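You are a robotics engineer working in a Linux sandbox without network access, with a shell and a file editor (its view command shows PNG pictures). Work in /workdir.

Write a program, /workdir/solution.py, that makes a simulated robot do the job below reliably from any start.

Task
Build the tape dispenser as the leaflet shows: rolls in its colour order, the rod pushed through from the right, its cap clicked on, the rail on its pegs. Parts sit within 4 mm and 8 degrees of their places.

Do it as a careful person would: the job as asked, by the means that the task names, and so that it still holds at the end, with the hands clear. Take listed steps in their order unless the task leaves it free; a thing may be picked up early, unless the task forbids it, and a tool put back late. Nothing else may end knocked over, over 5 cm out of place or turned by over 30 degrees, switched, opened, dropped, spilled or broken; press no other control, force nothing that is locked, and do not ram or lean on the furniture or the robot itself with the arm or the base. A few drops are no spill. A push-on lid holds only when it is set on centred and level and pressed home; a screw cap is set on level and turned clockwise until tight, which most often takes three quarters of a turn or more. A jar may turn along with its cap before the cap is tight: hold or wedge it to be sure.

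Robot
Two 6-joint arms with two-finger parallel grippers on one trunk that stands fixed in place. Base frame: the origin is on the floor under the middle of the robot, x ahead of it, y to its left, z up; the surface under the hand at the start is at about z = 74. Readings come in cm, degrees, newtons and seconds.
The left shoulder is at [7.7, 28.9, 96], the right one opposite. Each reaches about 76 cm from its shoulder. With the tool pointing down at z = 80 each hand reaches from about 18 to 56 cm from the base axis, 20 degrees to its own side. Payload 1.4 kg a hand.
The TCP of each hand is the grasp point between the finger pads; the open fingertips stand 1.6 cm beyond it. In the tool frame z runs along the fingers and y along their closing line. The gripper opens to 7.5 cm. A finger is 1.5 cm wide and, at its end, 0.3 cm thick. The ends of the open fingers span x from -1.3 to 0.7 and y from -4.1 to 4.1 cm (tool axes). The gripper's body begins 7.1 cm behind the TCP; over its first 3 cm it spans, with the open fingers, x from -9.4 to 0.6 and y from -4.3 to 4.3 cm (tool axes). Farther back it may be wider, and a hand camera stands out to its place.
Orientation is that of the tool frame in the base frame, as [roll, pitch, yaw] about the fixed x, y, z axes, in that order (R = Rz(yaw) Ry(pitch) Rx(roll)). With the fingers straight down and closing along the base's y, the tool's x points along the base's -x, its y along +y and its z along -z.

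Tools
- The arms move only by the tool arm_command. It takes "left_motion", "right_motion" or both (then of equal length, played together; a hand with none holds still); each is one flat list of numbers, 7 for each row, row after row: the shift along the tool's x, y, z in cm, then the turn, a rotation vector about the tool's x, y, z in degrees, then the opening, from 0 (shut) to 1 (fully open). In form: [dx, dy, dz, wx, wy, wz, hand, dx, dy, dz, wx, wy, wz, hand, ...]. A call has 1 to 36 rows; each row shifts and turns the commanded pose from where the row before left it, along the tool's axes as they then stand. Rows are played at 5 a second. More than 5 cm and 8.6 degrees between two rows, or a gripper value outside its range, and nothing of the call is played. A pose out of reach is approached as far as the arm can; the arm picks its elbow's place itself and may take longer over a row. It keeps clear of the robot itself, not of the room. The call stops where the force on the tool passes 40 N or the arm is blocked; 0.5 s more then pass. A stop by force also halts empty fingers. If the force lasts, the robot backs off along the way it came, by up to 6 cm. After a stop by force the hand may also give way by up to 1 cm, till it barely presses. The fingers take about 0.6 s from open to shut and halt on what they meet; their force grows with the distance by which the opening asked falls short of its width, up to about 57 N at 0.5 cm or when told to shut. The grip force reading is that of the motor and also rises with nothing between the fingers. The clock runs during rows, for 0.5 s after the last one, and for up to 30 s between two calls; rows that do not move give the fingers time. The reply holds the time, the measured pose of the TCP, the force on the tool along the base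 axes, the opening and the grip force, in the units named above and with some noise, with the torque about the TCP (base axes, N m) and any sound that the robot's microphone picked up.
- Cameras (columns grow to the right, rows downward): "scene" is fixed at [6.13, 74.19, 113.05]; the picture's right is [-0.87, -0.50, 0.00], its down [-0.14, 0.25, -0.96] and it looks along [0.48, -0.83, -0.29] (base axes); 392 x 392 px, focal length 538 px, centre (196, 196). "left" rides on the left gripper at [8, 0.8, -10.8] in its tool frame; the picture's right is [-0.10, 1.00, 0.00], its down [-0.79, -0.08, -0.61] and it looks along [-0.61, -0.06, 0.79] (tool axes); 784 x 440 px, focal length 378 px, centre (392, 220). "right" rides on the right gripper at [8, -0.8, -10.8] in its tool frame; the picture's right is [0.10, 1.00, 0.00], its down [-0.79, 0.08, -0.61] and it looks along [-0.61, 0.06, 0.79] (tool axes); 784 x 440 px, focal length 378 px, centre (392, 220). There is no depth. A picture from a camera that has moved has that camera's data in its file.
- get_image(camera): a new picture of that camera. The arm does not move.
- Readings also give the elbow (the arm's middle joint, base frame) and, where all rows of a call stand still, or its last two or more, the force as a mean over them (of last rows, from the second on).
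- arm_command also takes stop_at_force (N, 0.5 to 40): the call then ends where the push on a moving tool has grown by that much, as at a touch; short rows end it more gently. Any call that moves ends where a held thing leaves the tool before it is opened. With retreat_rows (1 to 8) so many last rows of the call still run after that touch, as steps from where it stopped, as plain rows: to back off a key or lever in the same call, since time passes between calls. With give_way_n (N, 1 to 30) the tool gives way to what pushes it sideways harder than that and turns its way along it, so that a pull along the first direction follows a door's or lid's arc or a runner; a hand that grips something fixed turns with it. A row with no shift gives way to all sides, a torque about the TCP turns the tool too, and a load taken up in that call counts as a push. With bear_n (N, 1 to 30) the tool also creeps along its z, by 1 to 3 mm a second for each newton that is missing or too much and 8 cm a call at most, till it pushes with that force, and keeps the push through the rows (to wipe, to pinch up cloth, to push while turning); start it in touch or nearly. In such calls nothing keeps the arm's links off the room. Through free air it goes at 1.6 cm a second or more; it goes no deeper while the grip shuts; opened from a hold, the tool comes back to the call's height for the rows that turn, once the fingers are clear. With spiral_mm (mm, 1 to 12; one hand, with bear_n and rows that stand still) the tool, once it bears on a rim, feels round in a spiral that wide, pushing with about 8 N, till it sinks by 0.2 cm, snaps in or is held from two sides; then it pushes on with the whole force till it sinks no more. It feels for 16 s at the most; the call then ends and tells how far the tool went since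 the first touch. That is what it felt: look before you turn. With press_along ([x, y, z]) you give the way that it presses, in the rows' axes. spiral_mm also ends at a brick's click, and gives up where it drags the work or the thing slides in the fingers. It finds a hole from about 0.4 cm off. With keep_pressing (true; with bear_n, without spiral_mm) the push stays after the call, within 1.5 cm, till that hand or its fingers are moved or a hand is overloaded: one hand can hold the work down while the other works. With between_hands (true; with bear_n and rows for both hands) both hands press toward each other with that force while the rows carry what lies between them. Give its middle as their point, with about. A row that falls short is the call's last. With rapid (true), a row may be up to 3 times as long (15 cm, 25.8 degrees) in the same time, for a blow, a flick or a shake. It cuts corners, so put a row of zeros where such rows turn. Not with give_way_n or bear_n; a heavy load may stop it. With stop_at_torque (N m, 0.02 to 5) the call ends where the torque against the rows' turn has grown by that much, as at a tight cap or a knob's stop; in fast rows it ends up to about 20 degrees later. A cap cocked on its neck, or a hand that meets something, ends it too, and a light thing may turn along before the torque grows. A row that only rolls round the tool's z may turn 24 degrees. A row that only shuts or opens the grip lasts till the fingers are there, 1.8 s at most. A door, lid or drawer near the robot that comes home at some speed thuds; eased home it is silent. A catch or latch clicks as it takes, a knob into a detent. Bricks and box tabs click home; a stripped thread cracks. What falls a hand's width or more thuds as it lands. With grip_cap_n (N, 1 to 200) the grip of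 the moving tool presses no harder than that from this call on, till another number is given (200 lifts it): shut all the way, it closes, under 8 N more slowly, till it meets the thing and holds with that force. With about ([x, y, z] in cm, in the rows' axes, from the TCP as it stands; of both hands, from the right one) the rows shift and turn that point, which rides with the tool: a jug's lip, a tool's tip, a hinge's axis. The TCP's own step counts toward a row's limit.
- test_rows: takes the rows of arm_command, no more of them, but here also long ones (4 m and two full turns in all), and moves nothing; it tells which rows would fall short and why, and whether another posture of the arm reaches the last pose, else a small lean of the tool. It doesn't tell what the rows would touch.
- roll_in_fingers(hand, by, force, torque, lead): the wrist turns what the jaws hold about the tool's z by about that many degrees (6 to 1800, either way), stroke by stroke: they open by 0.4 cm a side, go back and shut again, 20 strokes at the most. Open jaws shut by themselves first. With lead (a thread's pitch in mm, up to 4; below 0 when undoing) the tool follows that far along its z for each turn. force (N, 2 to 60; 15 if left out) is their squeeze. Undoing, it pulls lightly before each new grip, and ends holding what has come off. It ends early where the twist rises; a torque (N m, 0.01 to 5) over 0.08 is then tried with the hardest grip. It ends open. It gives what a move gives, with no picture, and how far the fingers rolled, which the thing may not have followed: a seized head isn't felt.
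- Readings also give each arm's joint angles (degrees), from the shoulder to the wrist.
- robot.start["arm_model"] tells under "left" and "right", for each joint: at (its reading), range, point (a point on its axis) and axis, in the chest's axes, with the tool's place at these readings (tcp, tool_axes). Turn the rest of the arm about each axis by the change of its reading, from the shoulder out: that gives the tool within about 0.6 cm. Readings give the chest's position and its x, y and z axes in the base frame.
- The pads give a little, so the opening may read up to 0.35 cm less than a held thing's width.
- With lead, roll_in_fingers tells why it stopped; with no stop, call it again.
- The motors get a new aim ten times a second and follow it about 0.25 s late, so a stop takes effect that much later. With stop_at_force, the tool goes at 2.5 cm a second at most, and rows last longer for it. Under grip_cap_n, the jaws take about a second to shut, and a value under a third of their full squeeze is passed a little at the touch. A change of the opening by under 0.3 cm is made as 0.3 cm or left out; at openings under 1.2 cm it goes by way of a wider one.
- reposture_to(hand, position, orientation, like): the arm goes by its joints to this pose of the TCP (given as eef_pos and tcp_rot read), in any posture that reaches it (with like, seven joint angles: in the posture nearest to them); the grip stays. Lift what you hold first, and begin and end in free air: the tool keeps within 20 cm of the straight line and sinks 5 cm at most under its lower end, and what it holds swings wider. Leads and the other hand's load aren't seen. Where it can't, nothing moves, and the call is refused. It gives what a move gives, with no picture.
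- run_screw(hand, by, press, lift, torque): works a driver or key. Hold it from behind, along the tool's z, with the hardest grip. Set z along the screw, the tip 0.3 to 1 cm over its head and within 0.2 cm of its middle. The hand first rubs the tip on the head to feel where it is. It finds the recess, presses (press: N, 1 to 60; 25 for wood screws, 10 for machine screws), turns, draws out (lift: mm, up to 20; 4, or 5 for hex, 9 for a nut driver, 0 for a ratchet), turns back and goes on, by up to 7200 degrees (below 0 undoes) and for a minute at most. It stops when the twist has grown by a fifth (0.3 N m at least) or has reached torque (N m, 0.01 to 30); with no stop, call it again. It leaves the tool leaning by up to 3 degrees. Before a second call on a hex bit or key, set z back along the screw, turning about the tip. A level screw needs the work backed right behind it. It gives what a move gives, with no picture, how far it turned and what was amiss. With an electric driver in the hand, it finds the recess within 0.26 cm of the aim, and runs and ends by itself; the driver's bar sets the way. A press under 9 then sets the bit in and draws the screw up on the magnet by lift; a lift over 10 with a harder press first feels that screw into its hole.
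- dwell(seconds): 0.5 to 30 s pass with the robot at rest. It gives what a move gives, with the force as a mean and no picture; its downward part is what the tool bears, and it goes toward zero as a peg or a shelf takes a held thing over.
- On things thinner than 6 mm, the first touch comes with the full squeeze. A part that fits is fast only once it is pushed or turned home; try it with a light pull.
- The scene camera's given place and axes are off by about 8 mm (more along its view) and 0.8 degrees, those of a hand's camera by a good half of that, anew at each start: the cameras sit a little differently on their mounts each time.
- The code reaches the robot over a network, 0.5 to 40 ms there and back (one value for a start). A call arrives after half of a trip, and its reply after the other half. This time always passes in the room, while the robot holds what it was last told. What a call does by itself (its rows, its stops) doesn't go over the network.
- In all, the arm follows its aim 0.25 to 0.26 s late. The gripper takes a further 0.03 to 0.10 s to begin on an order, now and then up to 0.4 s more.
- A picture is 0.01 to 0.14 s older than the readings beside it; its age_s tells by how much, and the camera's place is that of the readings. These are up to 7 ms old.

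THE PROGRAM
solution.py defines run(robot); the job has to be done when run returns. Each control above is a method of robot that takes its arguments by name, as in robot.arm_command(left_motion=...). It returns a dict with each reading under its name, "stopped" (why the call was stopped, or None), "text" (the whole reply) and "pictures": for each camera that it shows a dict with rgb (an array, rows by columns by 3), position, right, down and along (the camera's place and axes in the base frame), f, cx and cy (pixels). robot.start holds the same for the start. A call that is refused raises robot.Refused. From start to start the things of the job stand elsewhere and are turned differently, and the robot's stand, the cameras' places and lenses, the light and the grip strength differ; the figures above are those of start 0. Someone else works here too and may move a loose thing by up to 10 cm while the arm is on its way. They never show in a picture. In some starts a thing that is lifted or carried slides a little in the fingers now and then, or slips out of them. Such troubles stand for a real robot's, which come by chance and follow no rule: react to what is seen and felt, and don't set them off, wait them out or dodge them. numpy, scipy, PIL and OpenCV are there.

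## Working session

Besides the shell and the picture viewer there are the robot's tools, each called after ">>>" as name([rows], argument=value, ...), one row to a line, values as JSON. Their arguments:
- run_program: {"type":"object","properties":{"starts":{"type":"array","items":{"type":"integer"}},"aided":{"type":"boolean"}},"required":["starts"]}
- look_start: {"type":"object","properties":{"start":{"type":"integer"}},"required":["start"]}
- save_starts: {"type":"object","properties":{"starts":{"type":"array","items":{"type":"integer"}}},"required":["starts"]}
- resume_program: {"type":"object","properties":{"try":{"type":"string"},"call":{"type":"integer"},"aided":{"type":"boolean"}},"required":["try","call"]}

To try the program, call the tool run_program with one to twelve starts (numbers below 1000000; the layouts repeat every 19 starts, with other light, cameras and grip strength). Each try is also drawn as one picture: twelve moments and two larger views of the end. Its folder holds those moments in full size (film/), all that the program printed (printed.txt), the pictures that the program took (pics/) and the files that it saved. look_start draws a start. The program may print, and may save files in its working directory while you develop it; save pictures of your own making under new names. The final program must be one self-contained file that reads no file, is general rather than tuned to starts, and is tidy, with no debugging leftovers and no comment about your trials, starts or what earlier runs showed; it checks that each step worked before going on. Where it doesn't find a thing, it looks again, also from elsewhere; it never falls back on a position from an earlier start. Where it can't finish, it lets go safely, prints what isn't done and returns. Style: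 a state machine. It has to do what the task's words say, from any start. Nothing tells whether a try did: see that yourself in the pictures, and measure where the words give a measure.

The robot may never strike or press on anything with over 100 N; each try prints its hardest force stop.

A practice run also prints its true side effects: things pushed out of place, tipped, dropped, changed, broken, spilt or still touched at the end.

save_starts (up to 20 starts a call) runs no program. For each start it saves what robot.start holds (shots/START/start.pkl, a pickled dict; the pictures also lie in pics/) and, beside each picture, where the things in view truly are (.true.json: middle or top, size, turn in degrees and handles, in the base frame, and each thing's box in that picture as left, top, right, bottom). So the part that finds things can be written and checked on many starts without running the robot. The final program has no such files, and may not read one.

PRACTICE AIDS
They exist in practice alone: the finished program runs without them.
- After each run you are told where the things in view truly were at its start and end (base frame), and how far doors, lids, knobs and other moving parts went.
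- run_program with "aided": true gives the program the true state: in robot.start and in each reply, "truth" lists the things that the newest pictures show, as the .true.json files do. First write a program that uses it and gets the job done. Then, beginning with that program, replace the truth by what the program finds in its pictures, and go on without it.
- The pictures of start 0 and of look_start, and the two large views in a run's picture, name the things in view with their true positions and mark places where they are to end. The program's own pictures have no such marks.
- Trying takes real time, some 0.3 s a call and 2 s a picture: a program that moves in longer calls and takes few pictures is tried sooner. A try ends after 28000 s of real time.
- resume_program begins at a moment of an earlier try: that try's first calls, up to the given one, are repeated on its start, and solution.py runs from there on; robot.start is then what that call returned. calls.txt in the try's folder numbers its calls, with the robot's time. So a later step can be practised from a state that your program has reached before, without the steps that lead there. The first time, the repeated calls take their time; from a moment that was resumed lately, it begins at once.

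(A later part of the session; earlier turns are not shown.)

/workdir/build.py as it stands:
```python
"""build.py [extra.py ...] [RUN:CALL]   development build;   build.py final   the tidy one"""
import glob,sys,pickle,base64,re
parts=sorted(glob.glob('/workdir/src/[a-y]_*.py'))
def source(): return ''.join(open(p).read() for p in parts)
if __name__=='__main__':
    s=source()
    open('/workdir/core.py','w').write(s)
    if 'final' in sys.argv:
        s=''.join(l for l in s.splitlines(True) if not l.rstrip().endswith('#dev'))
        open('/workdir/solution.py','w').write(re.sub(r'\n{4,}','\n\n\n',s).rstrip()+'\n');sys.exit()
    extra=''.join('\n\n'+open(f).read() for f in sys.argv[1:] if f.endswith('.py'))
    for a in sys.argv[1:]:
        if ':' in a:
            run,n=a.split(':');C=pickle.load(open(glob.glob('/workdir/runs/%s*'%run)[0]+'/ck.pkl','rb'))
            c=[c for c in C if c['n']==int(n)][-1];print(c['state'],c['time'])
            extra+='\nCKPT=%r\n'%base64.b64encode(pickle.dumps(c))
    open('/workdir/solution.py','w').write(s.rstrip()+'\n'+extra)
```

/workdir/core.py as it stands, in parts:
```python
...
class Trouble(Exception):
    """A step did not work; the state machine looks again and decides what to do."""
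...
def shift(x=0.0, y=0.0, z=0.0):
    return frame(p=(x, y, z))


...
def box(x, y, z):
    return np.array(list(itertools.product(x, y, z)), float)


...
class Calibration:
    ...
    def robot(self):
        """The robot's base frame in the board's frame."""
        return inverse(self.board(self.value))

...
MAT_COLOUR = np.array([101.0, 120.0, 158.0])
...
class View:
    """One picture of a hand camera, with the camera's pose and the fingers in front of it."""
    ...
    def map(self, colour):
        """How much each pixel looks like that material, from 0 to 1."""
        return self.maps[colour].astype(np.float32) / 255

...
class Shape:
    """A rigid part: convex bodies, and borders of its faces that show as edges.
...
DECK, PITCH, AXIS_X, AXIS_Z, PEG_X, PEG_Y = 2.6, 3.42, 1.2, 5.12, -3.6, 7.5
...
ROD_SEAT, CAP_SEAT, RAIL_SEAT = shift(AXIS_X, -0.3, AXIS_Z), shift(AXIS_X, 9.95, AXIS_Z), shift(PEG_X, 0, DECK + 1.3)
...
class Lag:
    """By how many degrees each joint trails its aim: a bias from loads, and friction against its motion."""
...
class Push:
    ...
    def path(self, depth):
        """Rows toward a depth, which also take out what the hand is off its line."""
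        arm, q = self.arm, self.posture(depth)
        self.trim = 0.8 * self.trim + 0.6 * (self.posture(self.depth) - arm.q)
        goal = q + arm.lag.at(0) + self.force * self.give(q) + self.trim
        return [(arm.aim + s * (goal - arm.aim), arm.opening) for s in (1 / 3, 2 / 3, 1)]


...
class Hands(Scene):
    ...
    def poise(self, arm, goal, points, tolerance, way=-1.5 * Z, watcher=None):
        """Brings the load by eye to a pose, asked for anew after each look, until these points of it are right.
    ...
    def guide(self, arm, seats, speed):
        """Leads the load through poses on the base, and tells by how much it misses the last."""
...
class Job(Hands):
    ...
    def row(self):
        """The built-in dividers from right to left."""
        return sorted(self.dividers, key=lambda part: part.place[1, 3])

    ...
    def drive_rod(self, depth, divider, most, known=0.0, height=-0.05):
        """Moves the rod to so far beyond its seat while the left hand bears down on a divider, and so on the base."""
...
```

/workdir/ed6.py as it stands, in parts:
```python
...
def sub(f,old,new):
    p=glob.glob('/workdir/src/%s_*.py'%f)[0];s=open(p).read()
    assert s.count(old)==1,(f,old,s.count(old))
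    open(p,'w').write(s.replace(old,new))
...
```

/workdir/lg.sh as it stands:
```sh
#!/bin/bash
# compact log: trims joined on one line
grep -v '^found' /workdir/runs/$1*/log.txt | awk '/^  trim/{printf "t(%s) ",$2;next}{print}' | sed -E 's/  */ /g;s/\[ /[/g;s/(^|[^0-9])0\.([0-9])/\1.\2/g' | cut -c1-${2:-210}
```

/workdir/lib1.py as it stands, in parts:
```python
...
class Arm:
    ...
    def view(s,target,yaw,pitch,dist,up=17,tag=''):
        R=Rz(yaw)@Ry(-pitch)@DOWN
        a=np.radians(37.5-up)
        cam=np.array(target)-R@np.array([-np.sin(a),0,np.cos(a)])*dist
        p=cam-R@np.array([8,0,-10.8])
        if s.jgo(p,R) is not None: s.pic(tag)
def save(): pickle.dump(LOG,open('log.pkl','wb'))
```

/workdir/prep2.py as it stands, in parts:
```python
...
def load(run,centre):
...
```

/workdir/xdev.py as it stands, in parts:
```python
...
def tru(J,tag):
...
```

```bash
cd /workdir && cat src/i_hands.py
```

```text
# ---------------------------------------------------------------- handling parts

Grasp = collections.namedtuple("Grasp", "cost arm tool width opening")


def pinch(point, yaw, pitch, roll=0.0):
    """The tool's pose with the middle between its fingertips at a point."""
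    return shift(*point) @ spin(Y, -roll) @ tool_axes(yaw, pitch) @ shift(z=-1.6)


def first(option):
    return option[0]


class Hands(Scene):
    """Taking, carrying and setting down."""

    def effort(self, grasp, pose):
        """How awkward it is to hold a part at this pose, and a little over it."""
        tool = pose @ grasp.tool
        postures = [grasp.arm.joints(shift(z=z) @ tool) for z in (0, 4) if tool[2, 2] < -0.5]
        return sum(map(grasp.arm.strain, postures)) if postures and all(q is not None for q in postures) else np.inf

    def fits_round(self, grasp, pose):
        """Whether the open hand has room round a part that lies at this pose."""
        q = grasp.arm.joints(pose @ grasp.tool)
        return self.room(grasp.arm, q, grasp.opening, alone=True, enough=0.5) > 0.03

    def approaches(self, grasp, poses):
        """Those of the poses at which a hand can take a part like that, with their cost, the easiest first."""
        options = sorted(((self.effort(grasp, pose) + 4 * (1 - pose[2, 2]), pose) for pose in poses), key=first)
        return ((cost, pose) for cost, pose in options if cost < np.inf and self.fits_round(grasp, pose))

    def choose(self, part, grasps, goals):
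        """The easiest grasp that serves where the part lies and at all the goals; failing one, it is laid down anew."""
        for arm in self.arms:
            if arm.load is part:
                return arm.grasp
        grasps = [grasp._replace(cost=grasp.cost + sum(self.effort(grasp, goal) for goal in goals)) for grasp in grasps]
        grasps = [grasp for grasp in grasps if grasp.cost < np.inf]
        for _ in range(3 if grasps else 0):
            options = [(cost + grasp.cost, pose, grasp)
                       for grasp in grasps for cost, pose in self.approaches(grasp, part.alike())]
            if options:
                _, part.pose, grasp = min(options, key=first)
                note("chose", part.name, grasp.arm.hand, _, grasp.cost)  #dev
                return grasp
            spots = itertools.islice(self.handy_spots(part, grasps), 200 if part.round else 30)
            self.convey(part, self.handles(part), list(spots), 15)
        raise Trouble("no hand can take the %s as it lies" % part.name)

    def handy_spots(self, part, grasps):
        """Free spots, with their cost and the best first, at and round which one of the grasps can take the part."""
        spots = self.spots(part, range(27, 50, 2), range(-27, 40, 3), range(0, 360, 15))
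        costs = [min(self.effort(grasp, spot) for grasp in grasps) + 0.02 * apart(spot, part.pose)[0] for spot in spots]
        for cost, spot in sorted(zip(costs, spots), key=first):
            about = [shift(*way) @ spot for way in box((-0.5, 0.5), (-0.5, 0.5), (0,))]
            if cost < np.inf and self.is_free(part, spot, 1.5) and all(
                    any(any(self.approaches(grasp, [pose])) for grasp in grasps) for pose in about):
                yield cost, spot

    def handles(self, part):
        """All the grasps by which a loose part can be moved about or tipped over."""
        def either_way(cost, point, yaw, pitches, width, opening):
            return [Grasp(cost + abs(pitch) / 60, arm, pinch(point, yaw + turned, pitch), width, opening)
                    for arm in self.arms for turned in (0, 180) for pitch in pitches]

        if part is self.base:
            across = [grasp for y in CRADLES[1:4]
                      for grasp in either_way(abs(y) / 3, (AXIS_X, y, DECK + 0.45), 90, (0, 20, 35), 4.94, 6.6)]
            return across + either_way(1.5, (-0.4, 0, DECK + 0.45), 0, (0, 20, 35), 2.5, 3.0)
        if part is self.rail:
            return either_way(0, (0, 0, 0), 90, (-10, 10, 30), 1.4, 3.2)
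        if part is self.rod:
            return either_way(0, (0, -3, -0.6), 90, (0, 20), 1.0, 3.0)
        if part is self.cap:
            return (either_way(0, (0, 0, -0.4), 90, (10,), 2.4, 4.0)
                    + either_way(0, (0, 0, 0), 90, (-40, 50, 90), 2.4, 4.0))
        if part in self.rolls:
            return (either_way(0, (0, 0, 1.35), 0, (0, 20, 40), 2.5, 4.2)
                    + either_way(0, (0, 0, 0), 90, (-40, 50, 90), 4.4, 6.2))
        return [grasp._replace(tool=spin(X, -90) @ grasp.tool) for pitch in (0, -15, 15)
                for grasp in either_way(0, (0, 0, abs(pitch) / 100 - 0.13), 90, (pitch,), 5.6, 7.2)]

    def relocate(self, part, views):
        """Corrects the pose of a part that is about where it was thought to be."""
        if part.seat is not None:
            self.track_base(views)
        fit = self.fit(part, part.pose, part.spread, views)
        note("relocate", part.name, difference(part.pose, fit.pose) * [1, 1, 1, 57, 57, 57], fit.support, fit.count)  #dev
        if fit.support < 0.5 and fit.count < 25:   # hidden, or all but
            return
        if fit.support < 0.5:
            raise Trouble("the %s is not where it was" % part.name)
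        if part is self.base:
            self.set_base(fit.pose)
        self.book(part, fit.pose)

    def track_base(self, views):
        """Follows the base and the lean of its dividers, as far as these pictures show them."""
        def fit_all(spread):
            base = self.fit(self.base, self.base.pose, spread, views)
            return [base] + [self.fit_seat(part, views, base.pose if base.sure else None) for part in dividers]

        def evidence(fits):
            return sum(fit.count * (fit.support - 0.5) for fit in fits)

        dividers = [part for part in self.dividers if part.seat is not None]
        fits = fit_all(STILL)
        if fits[0].support < 0.75:
            moved = fit_all(self.base.spread)
            if moved[0].sure and evidence(moved) > evidence(fits) + 10:
                fits = moved
        note("track", difference(self.base.pose, fits[0].pose)[[0, 1, 5]] * [1, 1, 57], fits[0].support, fits[0].count)  #dev
        LOG[-1] += " " + " ".join("%.1f/%.2f" % (np.degrees(rotvec(f.pose[:3, :3])[0]), f.support) for f in fits[1:])  #dev
        if evidence(fits) < 0:
            raise Trouble("the base is not where it was")
        if fits[0].sure:
            self.set_base(fits[0].pose)
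        for part, fit in zip(dividers, fits[1:]):
            if fit.sure:
                self.book(part, fit.pose)

    def seize(self, part, grasp, force):
        """Closes a hand on a part, from above and after a last look at it."""
        arm = grasp.arm
        top = max(highest(part.shape.at(part.pose)), 1.5)
        rise = shift(z=top + 1.5 - lowest(finger_solids(part.pose @ grasp.tool, 0)))
        for _ in range(3):
            self.travel(arm, arm.joints(rise @ part.pose @ grasp.tool), grasp.opening)
            self.relocate(part, [self.look(arm)])
            if apart(arm.pose, rise @ part.pose @ grasp.tool)[0] < 2:
                break
        return self.close_on(part, grasp, part.pose @ grasp.tool, rise, force)

    def close_on(self, part, grasp, tool, rise, force):
        arm = grasp.arm
        arm.arrive(rise @ tool)
        arm.line(tool, free=False)
        note("at grasp", difference(tool, arm.pose) * [1, 1, 1, 57, 57, 57])  #dev
        if arm.pose[2, 3] - tool[2, 3] > 0.45 or apart(tool, arm.pose)[0] > (0.5 if part.seat is None else 0.8):
            arm.line(rise @ tool)
            raise Trouble("the fingers did not get round the %s" % part.name)
        miss = difference(np.eye(4), inverse(tool) @ arm.pose) * [1, 0, 1, 0, 1, 0]
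        arm.grip(0, force)
        arm.load, arm.hold, arm.grasp = part, inverse(grasp.tool @ nudge(np.eye(4), miss)), grasp
        note("gripped", arm.width, arm.reply[arm.hand + '_grip_force'], difference(tool, arm.pose) * [1, 1, 1, 57, 57, 57])  #dev
        self.check_grip(arm)
        arm.lag.doubt(0.5)
        return tool

    def take(self, part, grasp, force, lift):
        arm = grasp.arm
        if arm.load is part:
            return
        if not self.other(arm).load:
            self.park(self.other(arm))
        tool = self.seize(part, grasp, force)
        arm.origin = part.pose
        arm.reach(shift(z=lift) @ tool, 0.5)
        note("lifted", arm.width, difference(shift(z=lift) @ tool, arm.pose) * [1, 1, 1, 57, 57, 57], arm.reply[arm.hand + "_wrist_force"])  #dev
        self.check_grip(arm)

    def holds(self, arm):
        return -0.55 < arm.width - arm.grasp.width < 0.35

    def check_grip(self, arm):
        self.book(arm.load, arm.pose @ arm.hold)
        if not self.holds(arm):
            raise Trouble("the %s is not in the fingers" % arm.load.name)

    def let_go(self, arm, rise, opening=None):
        """Opens the fingers a little and draws the hand up."""
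        self.book(arm.load, arm.pose @ arm.hold)
        arm.play([arm.q + arm.lag.at(0)])
        arm.grip(opening or arm.grasp.opening)
        arm.lag.doubt(0.5)
        arm.load = None
        arm.line(shift(z=rise) @ arm.pose)

    def sight_load(self, arm, views):
        """Corrects how the load sits in the fingers."""
        axes = arm.hold[:3, :3].T ** 2
        spread = np.r_[axes @ (0.35, 0.12, 0.35), axes @ (2, 5, 2)]
        fit = self.fit(arm.load, arm.pose @ arm.hold, spread, views, inverse(arm.hold)[:3, 3])
        note("hold", difference(arm.pose @ arm.hold, fit.pose) * [1, 1, 1, 57, 57, 57], fit.support, fit.count)  #dev
        if fit.support < 0.5:
            raise Trouble("the %s does not show in the fingers" % arm.load.name)
        arm.hold, arm.load.pose = inverse(arm.pose) @ fit.pose, fit.pose

    def poise(self, arm, goal, points, tolerance, way=-1.5 * Z, watcher=None):
        """Brings the load by eye to a pose, asked for anew after each look, until these points of it are right.

        Later corrections go only half the way, so that the hand does not chase the scatter of its looks.
        """
        def miss(aim):
            return np.abs((apply(inverse(aim) @ arm.pose @ arm.hold, points) - points) / tolerance).max()

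        for attempt in range(6):
            self.check_grip(arm)
            views = [self.look(arm)] + ([self.look(watcher)] if watcher else [])
            self.sight_load(arm, views)
            self.track_base(views)
            note("poise", (apply(inverse(goal()) @ arm.pose @ arm.hold, points) - points).ravel())  #dev
            if attempt and miss(goal()) < 1.1 + 0.07 * attempt ** 2:
                return
            aim = nudge(goal(), difference(goal(), arm.load.pose) * (0.5 if attempt > 1 else 0))
            for _ in range(4):
                arm.arrive(aim @ inverse(arm.hold), way)
                note("  trim", miss(aim), 0)  #dev
                if miss(aim) < 0.9:
                    break
        raise Trouble("the %s cannot be held steady over its place" % arm.load.name)

    def guide(self, arm, seats, speed):
        """Leads the load through poses on the base, and tells by how much it misses the last."""
        poses = [arm.pose] + [self.base.pose @ seat @ inverse(arm.hold) for seat in seats]
        steps = [step for a, b in zip(poses, poses[1:]) for step in between(a, b, speed)]
        arm.follow(arm.through(poses[:1] + steps), free=False)
        miss = difference(self.base.pose @ seats[-1], arm.pose @ arm.hold)
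        note("guided", miss * [1, 1, 1, 57, 57, 57])  #dev
        return miss[:3]

    def fit_seat(self, part, views, base=None):
        """How a part sits near its place on the base."""
        expected = (self.base.pose if base is None else base) @ part.place
        if part in self.dividers:
            return self.fit(part, expected, LEAN, views, HINGE)
        return self.fit(part, expected, CRADLED if part in self.rolls else SEATED, views)

    def check_seat(self, part, place, views):
        """Looks whether a part sits in its place on the base, and books it as built in."""
        part.place = place
        self.track_base(views)
        fit = self.fit_seat(part, views)
        far, angle = apart(self.base.pose @ place, fit.pose)
        note("seated", part.name, difference(self.base.pose @ place, fit.pose) * [1, 1, 1, 57, 57, 57], fit.support, fit.count)  #dev
        if fit.support < 0.5 or far > (0.6 if part in self.rolls else 0.45) or angle > 8:
            raise Trouble("the %s does not sit in its place" % part.name)
        part.pose, part.seat = fit.pose, inverse(self.base.pose) @ fit.pose

    def carriage(self, part, grasp, start, goal):
        """The lowest clear way of a part to a goal on the mat, as a list of its poses."""
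        arm, way, up = grasp.arm, goal[:3, 3] - start[:3, 3], start[:3, :3] @ goal[2, :3]
        tilt = unit(cross(up, Z)) * np.arccos(min(up[2], 1))
        short = wrap(yaw_of(goal @ inverse(frame(turn(tilt)) @ start)))
        for height, angle in itertools.product((2.2, 3.2, 4.8, 6.4, 9.2), (short, short - np.copysign(360, short))):
            steps = eased(int(max(np.linalg.norm(way) / 1.2, (abs(angle) + np.degrees(np.linalg.norm(tilt))) / 4)) + 3)
            poses = [frame(turn(np.radians(s * angle) * Z) @ turn(s * tilt) @ start[:3, :3],
                           start[:3, 3] + s * way + height * Z) for s in (0, *steps)]
            path = [arm.joints(pose @ grasp.tool) for pose in poses]
            if all(q is not None for q in path) and np.abs(np.diff(path, axis=0)).max() < 15 and all(
                    self.room(arm, q, grasp.width, (part, inverse(grasp.tool)), True, 1.4) > 1.3 for q in path[::2]):
                return poses
        return None

    def spots(self, part, xs, ys, yaws, rest=None):
        """Poses in which a part lies on the mat; what can roll stays away from the rim."""
        rest = frame((part.laid[0] if rest is None else rest)[:3, :3])
        rest[2, 3] = -lowest(part.shape.at(rest))
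        poses = [self.spot(x, y, yaw) @ rest for x, y, yaw in itertools.product(xs, ys, yaws)]
        bounds = BOARD + 0.5 - 4 * part.round
        return [pose for pose in poses if (np.abs(apply(pose, part.shape.points)[:, :2]) < bounds).all()]

    def is_free(self, part, pose, gap):
        return clearance(part.shape.at(pose)[:2], self.bodies([part]) + [(LEAFLET, self.leaflet)], gap) >= gap

    def free_spots(self, part, xs, ys, yaws, gap, rest=None):
        return [pose for pose in self.spots(part, xs, ys, yaws, rest) if self.is_free(part, pose, gap)]

    def put_down(self, arm):
        """Puts the load back where it was taken from, or else on a free spot."""
        part, grasp = arm.load, arm.grasp._replace(tool=inverse(arm.hold))
        spots = self.free_spots(part, range(26, 46, 4), range(-32, 33, 8), (yaw_of(part.pose),), 2)
        for pose in [arm.origin] * (arm.origin is not None) + spots:
            reached = self.effort(grasp, pose) < np.inf
            if reached and (pose is arm.origin or self.fits_round(grasp, shift(z=0.2) @ pose)):
                with contextlib.suppress(Trouble):
                    self.travel(arm, arm.joints(shift(z=4) @ pose @ grasp.tool))
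                    arm.arrive(shift(z=2) @ pose @ grasp.tool)
                    arm.line(pose @ grasp.tool, free=False)
                    return
        arm.line(shift(z=-self.height(arm, arm.q)) @ arm.pose, free=False, stop_at_force=20)

    def convey(self, part, grasps, goals, force):
        """Carries a part to the cheapest (cost, pose) goal, or to a stop from where another grasp gets there."""
        def stops():
            onward, lie = np.min([costs for costs, _ in ends], axis=0), min(itertools.chain(*starts), key=first)[1]
            xs = range(31 if part.round else 28, 46, 3)
            for pose in self.free_spots(part, xs, range(-30, 32, 4), range(0, 360, 30), 1.2, lie):
                there = efforts(pose)
                cramped = part.round and 6 - clearance(part.shape.at(pose), self.bodies([part]), 6)
                yield there + (there + onward).min() + 0.03 * apart(pose, goals[0][1])[0] + cramped, pose

        def efforts(pose):
            return np.array([grasp.cost / 2 + self.effort(grasp, pose) for grasp in grasps])

        starts = [list(self.approaches(grasp, part.alike())) for grasp in grasps]
        ends = [(cost + efforts(pose), pose) for cost, pose in goals]
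        for targets in (ends, stops()) if goals and any(starts) else ():
            options = [(before + cost + grasp.cost / 2 + part.round * apart(start, goal)[1] / 30, grasp, start, goal)
                       for costs, goal in targets for cost, grasp, ways in zip(costs, grasps, starts) if cost < np.inf
                       for before, start in ways]
            roomy = (option for option in sorted(options, key=first)[:800] if self.fits_round(option[1], option[3]))
            for _, grasp, start, goal in itertools.islice(roomy, 25):
                poses = self.carriage(part, grasp, start, goal)
                if poses:
                    note("convey", part.name, grasp.arm.hand, _, grasp.cost, grasp.width, goal[:3, 3], yaw_of(goal), poses[0][2, 3])  #dev
                    part.pose = start
                    return self.carry(part, grasp, poses, goal, force)
        raise Trouble("there is no way to carry the %s" % part.name)

    def carry(self, part, grasp, poses, goal, force):
        arm, unloaded = grasp.arm, grasp.arm.lag.at(0)
        self.take(part, grasp, force, poses[0][2, 3] - part.pose[2, 3])
        arm.follow(arm.through([pose @ grasp.tool for pose in poses]))
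        self.check_grip(arm)
        arm.reach(poses[-1] @ grasp.tool, 0.4)
        arm.line(goal @ grasp.tool, free=False)
        arm.lag.bias = unloaded
        note("down", difference(goal @ grasp.tool, arm.pose) * [1, 1, 1, 57, 57, 57])  #dev
        self.let_go(arm, 4)
        _, _, part.spread = min(part.rests[::-1], key=lambda rest: np.linalg.norm(np.abs(rest[0][2]) - np.abs(goal[2])))
        part.pose = goal
        self.relocate(part, [self.look(arm)])
```

```bash
cd /workdir && cp -r src src_bak6 && cat > ed11.py <<'EOF'
from ed6 import sub
sub('c','''class Shades:
    """The colours of a picture, scaled so that the mat has about its standard colour."""

    def __init__(self, raw):
        self.raw, self.gain = raw.astype(np.float32), np.ones(3, np.float32)
        small = cv2.GaussianBlur(self.raw, (0, 0), 2)[::4, ::4] + 4
        r, g, b = cv2.split(small)
        mat = (b > 1.33 * r) & (b > 1.15 * g) & (g > r) & (g < 1.4 * r) & (b > 80)
        if mat.sum() >= 300:
            gain = (MAT_COLOUR + 4) / np.median(small[mat], axis=0)
            self.gain[:] = gain[1] * (gain / gain[1]) ** 0.6
        r, g, b = cv2.split(np.log(cv2.GaussianBlur(self.raw * self.gain, (0, 0), 1.0) + 8))
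''','''def mat_gain(raw, otherwise):
    """The factors that give the mat about its standard colour, or those given if too little of it shows."""
    small = cv2.GaussianBlur(raw.astype(np.float32), (0, 0), 2)[::4, ::4].reshape(-1, 3) + 1
    r, g, b = small.T
    mat = (b > 1.18 * r) & (b > 1.08 * g) & (g > 0.97 * r) & (g < 1.5 * r) & (b > 20)
    if mat.any():
        blueness = np.log(b / r)
        mat &= (blueness > 0.63 * np.percentile(blueness[mat], 75)) & (b > 0.5 * np.percentile(b[mat], 85))
    if mat.sum() < 300:
        return otherwise
    gain = MAT_COLOUR / np.median(small[mat], axis=0)
    return np.float32(gain[1] * (gain / gain[1]) ** 0.6)


class Shades:
    """The colours of a picture, scaled by a gain."""

    def __init__(self, raw, gain):
        self.raw = raw.astype(np.float32)
        r, g, b = cv2.split(np.log(cv2.GaussianBlur(self.raw * gain, (0, 0), 1.0) + 8))
''')
sub('c','''    def __init__(self, picture):
''','''    def __init__(self, picture, gain=1.0):
''')
sub('c','''        shades = Shades(self.raw)
        self.gain, self.uncovered = shades.gain, None
''','''        self.gain, self.uncovered = mat_gain(self.raw, gain), None
        shades = Shades(self.raw, self.gain)
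''')
sub('g','Shades(view.raw)','Shades(view.raw, view.gain)')
sub('f','''        view = View(self.robot.get_image(camera=self.hand)["pictures"][self.hand])
''','''        view = View(self.robot.get_image(camera=self.hand)["pictures"][self.hand], self.gain)
        self.gain = view.gain
''')
sub('f','''        self.q, self.slack, self.mount, self.lag = None, np.zeros(6), None, Lag()
''','''        self.q, self.slack, self.lag = None, np.zeros(6), Lag()
        self.mount, self.gain = None, 1.0
''')
EOF
python3 ed11.py && python3 build.py xdev.py && cat dbg.py && cat > t77.py <<'EOF'
from dbg import *
import glob,os
def old(raw):
    small = cv2.GaussianBlur(raw.astype(np.float32), (0, 0), 2)[::4, ::4] + 4
    r, g, b = cv2.split(small)
    mat = (b > 1.33 * r) & (b > 1.15 * g) & (g > r) & (g < 1.4 * r) & (b > 80)
    if mat.sum() >= 300:
        gain = (MAT_COLOUR + 4) / np.median(small[mat], axis=0)
        return gain[1] * (gain / gain[1]) ** 0.6
    return np.zeros(3)
out=[]
for d in glob.glob('/workdir/shots/*'):
    if not os.path.exists(d+'/start.pkl'): continue
    s=pickle.load(open(d+'/start.pkl','rb'))
    for h in('left','right'):
        raw=np.asarray(s['pictures'][h]['rgb'])[...,:3]
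        a,b=old(raw),mat_gain(raw,np.zeros(3))
        out.append((np.abs(np.log((a+1e-3)/(b+1e-3))).max(),d.split('/')[-1],h,a,b))
out.sort(key=lambda x:-x[0])
for o in out[:22]: print('%.2f'%o[0],*o[1:])
print(np.percentile([o[0] for o in out],[50,75,90]))
print(np.median([np.log(o[4]/o[3]) for o in out if o[3][0]>0 and o[4][0]>0],0)*100)
EOF
python3 t77.py
```

```text
from core import *
from PIL import Image
from mont import mont
import pickle,json
np.set_printoptions(precision=2,suppress=True,linewidth=200)
def rpy(a): return (spin(Z,a[2])@spin(Y,a[1])@spin(X,a[0]))[:3,:3]
def overlay(view,items,zoom=2,crop=None,others=(),pad=25):
    im=cv2.resize(view.raw.astype(np.uint8),None,fx=zoom,fy=zoom,interpolation=cv2.INTER_CUBIC)
    allp=[]
    for shape,pose in items:
        p,n,o=shape.edges(view,pose,others)
        if not len(p): continue
        uv=view.project(apply(pose,p));allp.append(uv)
        off,sc=edge_candidates(view,shape.colours,uv,n,o,4)
        val=(sc*np.exp(-.5*(off/1.2)**2)).max(1)
        for q,w in zip(uv,val):
            cv2.circle(im,(int(round((q[0]*zoom-.5)*16)),int(round((q[1]*zoom-.5)*16))),20,(0,255,0) if w>0.2 else (255,0,255),-1,cv2.LINE_AA,4)
    if crop is True and allp:
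        a=np.vstack(allp);lo=np.maximum(a.min(0)-pad,0);hi=a.max(0)+pad;crop=(*lo,*hi)
    if crop is not None and crop is not True:
        x0,y0,x1,y1=[int(c*zoom) for c in crop];im=im[y0:y1,x0:x1]
    return Image.fromarray(im)
def finger_shape(width,outer,inner,tip):
    b=[]
    for s in (1,-1):
        o=np.array(outer)*[1,s,1]+[0,s*width/2,0];i=np.array(inner)*[1,s,1]+[0,s*width/2,0];t=np.array(tip)*[1,s,1]+[0,s*width/2,0]
        b+= [(o[::-s],X),(i[::s],-s*Y),(t[::s],X)]
    return Shape('dark',[box((0,.1),(0,.1),(-30,-29))],borders=b,spacing=0.15)
8.00 90 right [0. 0. 0.] [2.99 2.88 2.75]
6.90 238 right [0. 0. 0.] [0.88 0.94 0.99]
0.17 255 right [1.04 1.09 1.11] [0.88 0.92 0.96]
0.17 334 left [1.03 1.07 1.06] [0.87 0.91 0.92]
0.11 256 left [1.01 1.04 1.07] [0.9  0.94 0.98]
0.09 241 left [0.92 0.95 0.98] [0.83 0.87 0.9 ]
0.08 334 right [0.85 0.88 0.9 ] [0.78 0.82 0.85]
0.07 293 left [1.41 1.4  1.4 ] [1.5 1.5 1.5]
0.07 299 left [1.02 1.04 1.08] [0.95 0.98 1.02]
0.05 8 left [0.9  0.91 0.95] [0.86 0.88 0.92]
0.05 282 right [0.96 0.92 0.91] [0.92 0.88 0.87]
0.04 285 left [0.98 1.03 1.07] [0.94 1.   1.04]
0.04 255 left [1.12 1.11 1.1 ] [1.08 1.07 1.06]
0.04 235 right [1.11 1.17 1.2 ] [1.13 1.2  1.24]
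0.03 319 right [1.15 1.09 1.04] [1.13 1.06 1.01]
0.03 290 left [0.94 0.97 1.  ] [0.91 0.94 0.97]
0.03 241 right [0.92 0.93 0.98] [0.89 0.91 0.96]
0.03 283 right [0.81 0.82 0.84] [0.79 0.81 0.83]
0.02 299 right [0.79 0.8  0.82] [0.77 0.78 0.81]
0.02 8 right [0.74 0.75 0.78] [0.73 0.74 0.77]
0.02 301 left [1.07 1.07 1.06] [1.04 1.04 1.03]
0.02 203 left [1.05 1.04 1.  ] [1.03 1.01 0.98]
[0.01 0.01 0.02]
[-1.02 -0.92 -0.8 ]
```

```bash
cd /workdir && python3 - <<'EOF'
from ed6 import sub
sub('c','gain = MAT_COLOUR / np.median(small[mat], axis=0)','gain = (MAT_COLOUR + 1) / np.median(small[mat], axis=0)')
EOF
python3 build.py xdev.py && cat > t78.py <<'EOF'
from dbg import *
rows=[]
for d,h in ((90,'right'),(238,'right'),(334,'left'),(255,'right')):
    s=pickle.load(open('shots/%d/start.pkl'%d,'rb'))
    v=View(s['pictures'][h])
    lab=np.zeros(v.raw.shape,np.float32)
    for c,col in dict(mat=(0,0,120),white=(255,255,255),wood=(200,150,80),red=(255,0,0),pink=(255,150,200),purple=(150,0,200),blue=(0,200,255),green=(0,255,0),yellow=(255,255,0)).items():
        m=v.map(c)[...,None];lab=lab*(1-m)+m*np.array(col)
    rows.append(np.hstack([(v.raw*v.gain).clip(0,255),lab]).astype(np.uint8))
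Image.fromarray(np.vstack(rows)).resize((1100,1235)).save('v/a.png')
EOF
python3 t78.py
```

```text
(no output)
```

View /workdir/v/a.png

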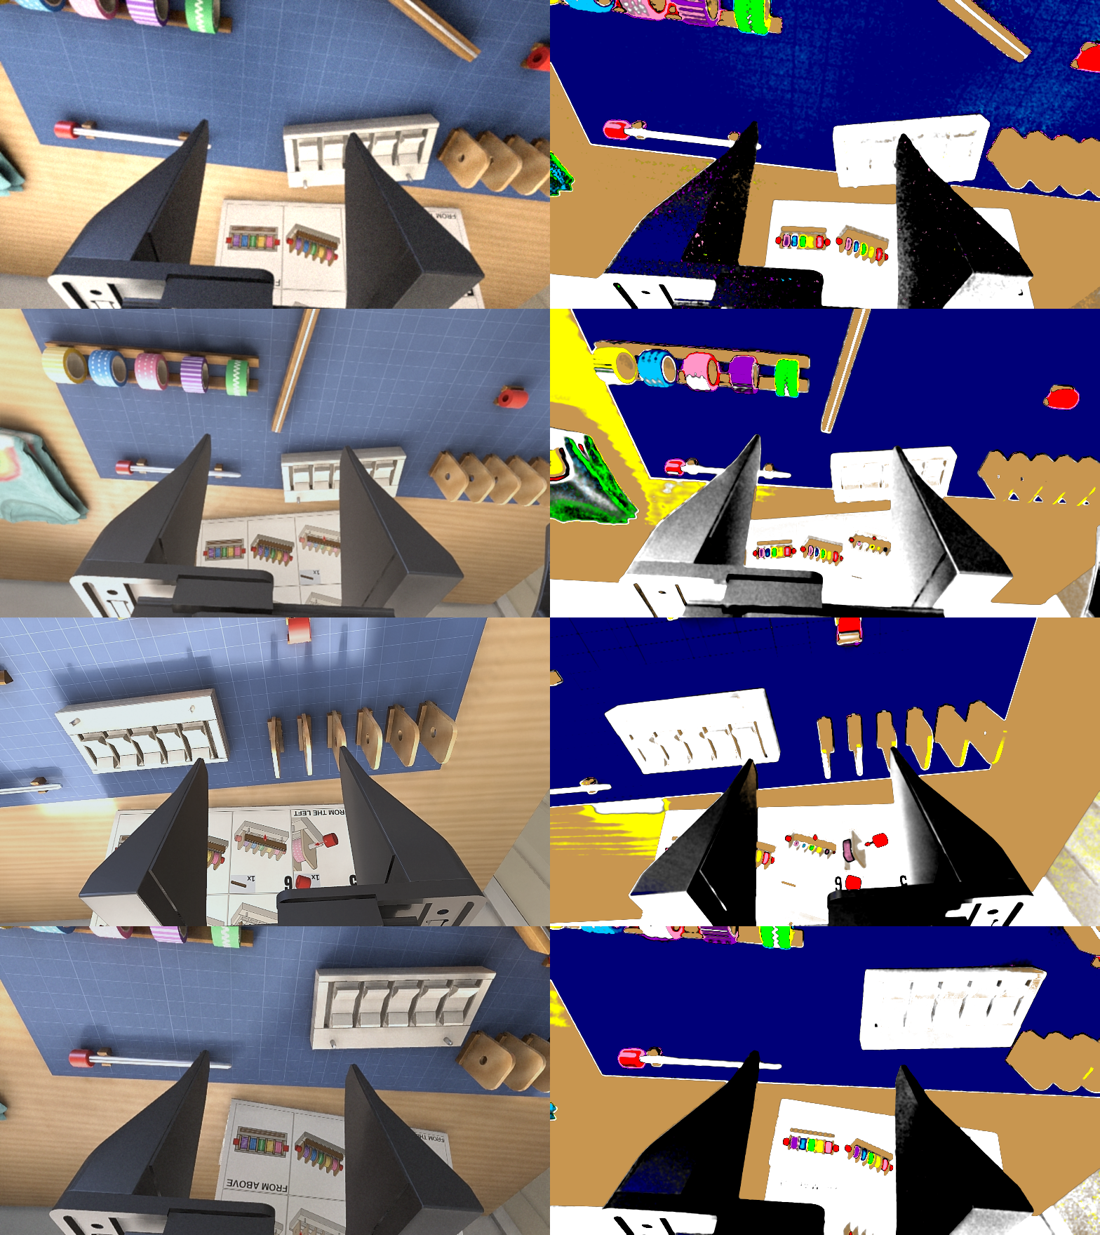

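```bash
cd /workdir && for r in runs/06[46]_*; do [ -f $r/log.txt ] || continue; echo $r; awk '/== set_rail/{p=1} /== (inspect|recover|end|survey)/{p=0} p' $r/log.txt | grep -E '^(guided|pressed|TROUBLE)' | sed -E 's/  */ /g' | tr '\n' ';' | cut -c1-700; echo; done
```

```text
runs/064_start82
guided [ 0.03 -0.05 1.21 -0.28 -0.36 -0.09];pressed 2 steps 4.0 N short 1.95 False;pressed 8 steps 10.6 N short 0.59 False;

runs/064_start83
guided [-0.07 0.03 0.01 0.31 0.12 0. ];pressed 3 steps 5.5 N short 0.68 False;

runs/064_start84
guided [-0.02 0.02 0.09 0.09 -0. 0.15];pressed 3 steps 5.3 N short 0.68 False;

runs/064_start85
guided [ 0.02 -0.05 1.3 0.09 -0.07 0.03];pressed 3 steps 5.9 N short 2.08 False;pressed 6 steps 11.7 N short 2.18 False;pressed 12 steps 18.8 N short 0.89 False;

runs/064_start86
guided [ 0.03 0.06 -0.03 0.04 -0.27 0.07];pressed 3 steps 5.7 N short 0.66 False;

runs/064_start87
guided [ 0. -0.03 0.05 0.13 -0.06 -0.17];pressed 3 steps 5.5 N short 0.70 False;

runs/064_start88
guided [-0.01 -0.08 -0.1 -0. -0.05 0. ];pressed 3 steps 5.8 N short 0.63 False;

runs/064_start89
guided [ 0.03 0.05 0.08 0.25 -0.1 0.16];pressed 3 steps 5.2 N short 0.62 False;

runs/066_start90

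runs/066_start93
guided [ 0.05 0.03 1.16 0.09 -0.01 -0.01];pressed 2 steps 4.2 N short 1.98 False;pressed 6 steps 11.6 N short 2.06 False;pressed 10 steps 19.0 N short 2.12 False;guided [ 0.05 -0.11 -0.05 -0.05 0.19 0.02];TROUBLE set_rail the rail does not go onto its pegs;guided [ 0.01 0.11 -0. 0.17 -0.41 0.04];pressed 3 steps 5.5 N short 0.67 False;

runs/066_start94
guided [ 0. -0.05 1.22 0.04 -0.09 0.22];pressed 2 steps 4.1 N short 2.01 False;pressed 6 steps 11.5 N short 2.08 False;pressed 10 steps 19.2 N short 2.15 False;guided [-0.02 0.12 -0.31 0.39 0.21 0.01];TROUBLE set_rail the rail does not go onto its pegs;guided [-0.04 -0. 1.2 0.12 0. 0.02];pressed 2 steps 4.1 N short 2.00 False;pressed 6 steps 11.5 N short 2.05 False;pressed 10 steps 19.2 N short 2.14 False;guided [ 0.09 -0.05 -0.13 0.16 0.03 0.11];TROUBLE set_rail the rail does not go onto its pegs;guided [ 0.01 -0.07 1.21 0.24 -0.09 0.12];pressed 2 steps 4.0 N short 1.99 False;pressed 6 steps 11.6 N short 2.09 False;pressed 10 steps 19.2 N short 2.17 False;guided [-0.06 0.12 -0.32 0.41 0.19 

runs/066_start98
guided [0.08 0.1 0.11 0.33 0.04 0.09];pressed 3 steps 5.1 N short 0.65 False;

runs/066_start99
guided [ 0.06 -0.17 1.21 -0.12 -0.19 0.01];pressed 3 steps 5.9 N short 2.02 False;pressed 6 steps 11.6 N short 2.08 False;pressed 10 steps 19.0 N short 2.19 False;guided [ 0.01 0.03 -0.16 -0. -0.16 0.06];TROUBLE set_rail the rail does not go onto its pegs;guided [ 0.03 -0.13 1.33 0.26 -0.23 0.12];pressed 3 steps 5.9 N short 2.10 False;pressed 6 steps 11.7 N short 2.21 False;pressed 10 steps 19.4 N short 2.33 False;guided [ 0.01 0. -0.09 0.4 0.1 0.19];TROUBLE set_rail the rail does not go onto its pegs;guided [ 0.07 -0.18 1.22 0.05 -0.08 0.12];pressed 3 steps 5.8 N short 1.99 False;pressed 6 steps 11.5 N short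 2.08 False;pressed 10 steps 19.0 N short 2.17 False;guided [-0.11 0.05 -0.29 0.3 0.
```

```bash
cd /workdir && ./lg.sh 066_start98 200 | awk '/== home_rod/{p=1} /== set_cap/{p=0} p' | grep -v '^look' | head -70
```

```text
== home_rod call 504 t 842.10
track [-.01 -.01 .02] 1.00 87 .6/.96 -.8/1.00 -.1/.82 .3/.88 .6/1.00 -.2/.90
at grasp [-.04 .12 -.07 .43 .13 .11]
gripped .40 58.50 [-.03 -.01 -.1 -.12 .21 .2 ]
 vice .0 4.0 -3.56 .00 [-.01 -.02 -.17 -.44] [-.05 .01 -.36 .01] [2.6, -3.5, .9] 
 vice 5.6 4.0 -3.47 .00 [-.06 -.01 .18 -.75] [-.11 -.09 -.35 .06] [4.6, -8.6, .6] 
 vice 9.2 4.0 -3.42 .00 [-.08 0. .28 -.79] [-.14 -.14 -.43 .04] [-7.5, -14.0, .7] 
 vice 12.1 4.0 -3.05 .00 [-.02 .14 .29 -.45] [-.17 -.21 -.44 -.05] [1.1, -12.8, -.1] 
 vice 12.7 4.0 -2.73 .00 [.01 .15 .03 -.32] [-.17 -.22 -.44 -.05] [-5.7, -14.7, 1.0] 
 vice 13.6 4.0 -2.19 .00 [.09 .2 .24 -.02] [-.2 -.23 -.53 -.09] [-8.7, -14.6, .5] 
 vice 13.7 4.0 -1.69 .00 [.13 .16 .23 .15] [-.2 -.24 -.41 -.07] [-5.1, -15.2, -.3] 
 vice 13.9 4.0 -1.09 .00 [-.01 .21 .25 -.21] [-.18 -.25 -.32 -.05] [-6.8, -17.3, 1.6] 
 vice 13.9 4.0 -.39 .00 [.06 .19 .4 -.11] [-.19 -.25 -.42 -.08] [-5.4, -16.5, -.7] 
 vice 13.7 4.0 -.16 .00 [.03 .18 .46 -.07] [-.2 -.24 -.42 -.08] [-.7, -15.1, .2] 
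STOP stopped in row 3 (left hand): the arm was blocked (arm near the other arm); the commanded pose is now the measured one time: 864.9
left_eef_pos: [38.84, 6.27, 84.25]
left_tcp_rot: [179.8, 13.3, 171.1]
left_wrist_force: [1.4, .6, 2.5]
left_ft_torque: [.09, -.07, .04]
left_gripper_width: .4
left_grip_force: 59.2
le
 vice 14.6 4.0 -.58 .00 [-.16 -0. -.96 -.25] [-.1 .03 -.07 -.11] [.8, -.1, .5] 
pressed 10 steps .0 N short .81 False
 vice .0 .0 -.24 .00 [-.16 -.07 -.76 -.17] [.01 -.02 .09 .1 ] [-.7, -1.4, 2.8] 
track [0. .02 -.04] 1.00 237 .6/.93 -1.6/.91 .1/.83 .8/.89 1.1/.99 -.5/.90
rod at [-.15 -.21 -.34 -1.05 .43 -.13]
 vice .0 4.0 -.14 .00 [-.15 -.03 -.85 -.35] [-.07 -.03 -.43 -.01] [1.9, -1.6, 3.0] 
 vice 7.2 4.0 -.02 .00 [-.05 .02 -.09 -.46] [-.16 -.11 -.52 -.15] [-.9, -8.9, 1.8] 
 vice 9.7 4.0 .06 .00 [-.02 .04 .07 -.52] [-.18 -.14 -.51 -.15] [-.2, -11.9, 2.0] 
 vice 12.4 4.0 .11 .00 [-0. .06 .14 -.59] [-.23 -.2 -.61 -.17] [-5.1, -16.9, 1.8] 
STOP stopped in row 2 (left hand): the arm was blocked (arm near the other arm); the commanded pose is now the measured one time: 871.7
left_eef_pos: [38.82, 6.27, 84.23]
left_tcp_rot: [179.8, 13.4, 171.1]
left_wrist_force: [1.6, .3, .8]
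left_ft_torque: [.08, -.06, .01]
left_gripper_width: .4
left_grip_force: 59.3
le
 vice 14.2 4.0 -.40 .00 [-.27 -.01 -1.09 -.39] [-.11 .03 -.17 -.19] [.0, -1.4, .5] 
pressed 4 steps .0 N short .64 False
 vice .0 .0 -.28 .00 [-0. -.06 -.15 -.01] [-.02 .01 .01 -0. ] [-1.0, .3, 2.0] 
track [0. -0. -0.] 1.00 249 .6/.94 -1.6/.90 .1/.73 .6/.88 1.2/1.00 -.4/.88
rod at [-.11 -.2 -.17 -.16 -.12 .15]
TROUBLE home_rod the rod does not go home
== recover call 534 t 872.80
== survey call 537 t 876.70
relocate base [-0. -.01 0. 0. 0. .02] .97 882
relocate cap [-.01 -.01 .01 0. 0. -.01] .93 398
relocate rail [.03 -.05 0. 0. 0. .03] .87 378
== home_rod call 549 t 908.20
track [0. .02 .07] .99 80 .6/.97 -2.5/1.00 -.1/.83 -.2/.96 1.2/1.00 -4.4/.99
at grasp [-.02 .07 .1 .11 .27 .29]
gripped .40 59.00 [-.1 -.03 -.17 -.02 .08 .07]
 vice .0 4.0 -.03 .00 [-.23 -.06 .36 -.52] [-.07 -.06 -.22 .05] [-1.0, -4.6, .1] 
 vice 5.6 4.0 .05 .00 [-.2 .03 .01 -.5 ] [-.11 -.12 -.3 -.07] [-8.0, -10.7, .7] 
 vice 9.3 4.0 .08 .00 [-.16 .05 -.03 -.56] [-.14 -.18 -.4 -.09] [-3.7, -14.0, -.2] 
 vice 12.3 4.0 .30 .00 [-.07 .06 -.16 -.31] [-.17 -.22 -.48 -.1 ] [-6.6, -15.8, 1.2] 
STOP stopped in row 3 (left hand): the arm was blocked (arm near the other arm); the commanded pose is now the measured one time: 924.0
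left_eef_pos: [38.71, 6.27, 84.09]
left_tcp_rot: [179.6, 13.5, 170.9]
left_wrist_force: [.3, .3, 2.1]
left_ft_torque: [.01, -.03, -.03]
left_gripper_width: .4
left_grip_force: 58.6
l
 vice 13.4 4.0 -.10 .00 [-.29 -.05 -1.17 -.26] [-.1 -.03 -.06 -.12] [1.3, -1.2, .6] 
pressed 4 steps .0 N short .35 False
 vice .0 .0 .12 .00 [-.14 -.07 -.23 -.26] [-.09 -.04 .02 -.08] [6.4, 2.0, -.5] 
track [-0. -0. -.04] 1.00 257 .6/.99 -2.2/.89 .2/.84 -1.5/.79 -.8/1.00 -.0/.89
```

```bash
cd /workdir && cat > ed12.py <<'EOF'
from ed6 import sub
sub('e','''RAIL = Shape("wood", [box((-0.7, 0.7), (-9, 9), (-1.3, 1.3)), box((-0.15, 0.15), (-8.8, 8.8), (1.3, 1.7))],
             outlined=[0])''','''RAIL = Shape("wood", [box((-0.7, 0.7), (-8.92, 8.92), (-1.3, 1.3)), box((-0.15, 0.15), (-8.8, 8.8), (1.3, 1.7))],
             outlined=[0])''')
sub('e','''    rim, foot = DECK + 0.07, 0.18
''','''    rim, foot, edgewise = DECK + 0.07, 0.18, 0.17 * Z   # the foot of a wall shows even where the wall hardly does
''')
sub('e','''    borders = [([(x, y, rim) for x, y in path], Z) for path in tops] + [([(-4.8, 10, foot), (-4.8, -10, foot)], -X)]
''','''    borders = [([(x, y, rim) for x, y in path], Z) for path in tops]
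    borders += [([(-4.8, 10, foot), (-4.8, -10, foot)], edgewise - X)]
''')
sub('e','''(np.array(end) * [side, side, 1], side * Y),''','''(np.array(end) * [side, side, 1], edgewise + side * Y),''')
sub('j','''        for _ in range(3):
            self.poise(arm, lambda: self.base.pose @ over, box((-2.8, 2.8), (0,), (-3.7, 0)), (0.1, 0.08, 0.3))
            if self.guide(arm, [shift(z=-0.15) @ seat], 2.5)[2] < 0.7:
                break
            self.guide(arm, [over], 3)
''','''        for aside in (shift(y=y) for y in (0, 0, 0.15, -0.15, 0.28, -0.28)):
            self.poise(arm, lambda: self.base.pose @ aside @ over, box((-2.8, 2.8), (0,), (-3.7, 0)), (0.1, 0.08, 0.3))
            if self.guide(arm, [shift(z=-0.15) @ aside @ seat], 2.5)[2] < 0.7:
                break
            self.guide(arm, [aside @ over], 3)
''')
sub('j','''        for extra in (2, 5):
            self.drive_rod(0.55, self.row()[4], self.drag + extra, self.drag)
''','''        for divider, extra in zip(self.row()[4:], (2, 5)):
            self.drive_rod(0.55, divider, self.drag + extra, self.drag)
''')
sub('j','''        self.poise(arm, lambda: self.base.pose @ over, holes, (0.08, 0.08, 0.25), watcher=watcher)
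        tru(self, "poised")  #dev
        self.guide(arm, [shift(z=0.2) @ RAIL_SEAT], 2)
        tru(self, "down")  #dev
''','''        for aside in (shift(x, y) for x, y in ((0, 0), (0, 0), (0, 0.12), (0, -0.12), (0.12, 0), (-0.12, 0))):
            self.poise(arm, lambda: self.base.pose @ aside @ over, holes, (0.08, 0.08, 0.25), watcher=watcher)
            tru(self, "poised")  #dev
            if self.guide(arm, [shift(z=0.1) @ aside @ RAIL_SEAT], 2)[2] < 0.8:
                break
            self.guide(arm, [aside @ over], 3)
        else:
            raise Trouble("the rail misses its pegs")
        tru(self, "down")  #dev
''')
sub('j','''            raise Trouble("the rail does not go onto its pegs")
''','''            raise Trouble("the rail does not go down on its pegs")
''')
EOF
python3 ed12.py && python3 build.py xdev.py && python3 build.py xdev.py 066_start94:519 && cat build.py
```

```text
set_rail 872.5
"""build.py [extra.py ...] [RUN:CALL]   development build;   build.py final   the tidy one"""
import glob,sys,pickle,base64,re
parts=sorted(glob.glob('/workdir/src/[a-y]_*.py'))
def source(): return ''.join(open(p).read() for p in parts)
if __name__=='__main__':
    s=source()
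    open('/workdir/core.py','w').write(s)
    if 'final' in sys.argv:
        s=''.join(l for l in s.splitlines(True) if not l.rstrip().endswith('#dev'))
        open('/workdir/solution.py','w').write(re.sub(r'\n{4,}','\n\n\n',s).rstrip()+'\n');sys.exit()
    extra=''.join('\n\n'+open(f).read() for f in sys.argv[1:] if f.endswith('.py'))
    for a in sys.argv[1:]:
        if ':' in a:
            run,n=a.split(':');C=pickle.load(open(glob.glob('/workdir/runs/%s*'%run)[0]+'/ck.pkl','rb'))
            c=[c for c in C if c['n']==int(n)][-1];print(c['state'],c['time'])
            extra+='\nCKPT=%r\n'%base64.b64encode(pickle.dumps(c))
    open('/workdir/solution.py','w').write(s.rstrip()+'\n'+extra)
```

>>> resume_program(try="066_start94", call=519)

```text
start 94: the program ran to its end; ended at 958 s after 53 calls; force stops 0; side effects: none; picture: runs/075_start94/film.png
truly, at the start (base frame, cm): dispenser base middle [43.8, -12.8, 76.8], turned -91.0 degrees; divider middle [41.0, 29.1, 78.5], turned -91.0 degrees; divider middle [41.0, 25.1, 78.5], turned -91.0 degrees; divider middle [41.0, 21.1, 78.5], turned -91.0 degrees; divider middle [40.9, 17.1, 78.5], turned -91.0 degrees; divider middle [40.9, 13.1, 78.5], turned -91.0 degrees; divider middle [40.8, 9.1, 78.5], turned -91.0 degrees; washi tape middle [26.9, -36.5, 77.2], turned 175.0 degrees; washi tape middle [26.8, -47.7, 77.2], turned 175.0 degrees; washi tape middle [27.0, -25.3, 77.2], turned 175.0 degrees; washi tape middle [26.9, -42.1, 77.2], turned 175.0 degrees; washi tape middle [27.0, -30.9, 77.2], turned 175.0 degrees; dispenser rod middle [44.9, -36.2, 76.2], turned -98.0 degrees; front rail middle [21.9, -6.3, 76.3], turned 102.0 degrees; end cap middle [27.9,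 13.2, 76.2], turned -91.0 degrees; blue project board middle [32.7, -9.3, 75.1], turned -91.0 degrees
truly, at the end (base frame, cm): dispenser base middle [29.4, 0.2, 76.8], turned -95.0 degrees; divider middle [31.4, 8.5, 80.0], turned -95.0 degrees; divider middle [31.1, 5.2, 80.0], turned -95.0 degrees; divider middle [30.8, 1.7, 80.0], turned -95.0 degrees; divider middle [30.5, -1.7, 80.0], turned -95.0 degrees; divider middle [30.2, -5.1, 80.0], turned -95.0 degrees; divider middle [30.0, -8.4, 80.0], turned -95.0 degrees; washi tape middle [31.2, 6.8, 79.8], turned -5.0 degrees; washi tape middle [30.9, 3.6, 79.8], turned 175.0 degrees; washi tape middle [30.7, 0.2, 79.8], turned -5.0 degrees; washi tape middle [30.4, -3.2, 79.8], turned 175.0 degrees; washi tape middle [30.1, -6.6, 79.8], turned -5.0 degrees; dispenser rod middle [30.7, -0.2, 79.8], turned -5.0 degrees; front rail middle [25.8, 0.4, 79.0], turned 85.0 degrees; end cap middle [31.6, 10.0, 79.8], turned -5.0 degrees; blue project board middle [32.7, -9.2, 75.1], turned -91.0 degrees
The dispenser is built.
```

```bash
cd /workdir && ./lg.sh 075 160 | grep -E '^(==|poise|guided|pressed|TROUBLE|seated|final)'; python3 build.py xdev.py 066_start99:177
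```

```text
== set_rail call 519 t 872.50
poise [-1.21 .15 .59 -1.45 .15 .86]
poise [.22 .11 .09 .17 .11 .12]
poise [-.18 -.03 -.08 -.11 -.04 -.13]
poise [-.13 .03 -.19 -.09 .03 -.14]
guided [-.1 .05 1.24 .27 -.32 -.01]
guided [-.07 .09 -.33 .31 -.11 -.05]
poise [-.18 -.15 -.21 -.14 -.15 -.23]
poise [.07 .06 -.26 .07 .06 -.49]
poise [-.04 .1 -.14 -.02 .1 -.1 ]
guided [-.06 .07 -.02 .31 -.11 .12]
pressed 3 steps 5.7 N short .59 False
seated rail [-0. -.07 .02 -.05 -.08 -.26] .98 127
== inspect call 568 t 942.80
final pink roll [-0. -.04 .04 .02 -0. .01] .98 53
final yellow roll [-.03 .05 .03 -0. 0. .12] .97 31
final green roll [.02 .19 .02 -.3 .02 -.11] .98 56
final blue roll [.04 .19 -.01 -.14 .01 -.14] .94 53
final purple roll [.06 .19 -.03 -.25 .02 -.12] .94 49
final rod [.06 .12 .01 -.39 .03 .22] 1.00 21
final cap [.03 .02 .01 -.01 0. .02] 1.00 51
final divider [.04 -0. .01 -.25 .04 .06] 1.00 98
final divider [.04 0. .01 .09 .03 -.11] .90 70
final divider [.05 -0. .03 .09 .06 .23] .98 99
final divider [.1 -.03 .01 .15 0. .1 ] .91 99
final divider [.07 -.01 .01 .09 .05 -.19] .90 98
final divider [.11 0. -.03 .09 -.01 -.15] .97 98
final rail [-.01 -.06 .06 .41 .03 -.14] .96 85
== end call 572 t 957.60
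set_divider 411.2
```

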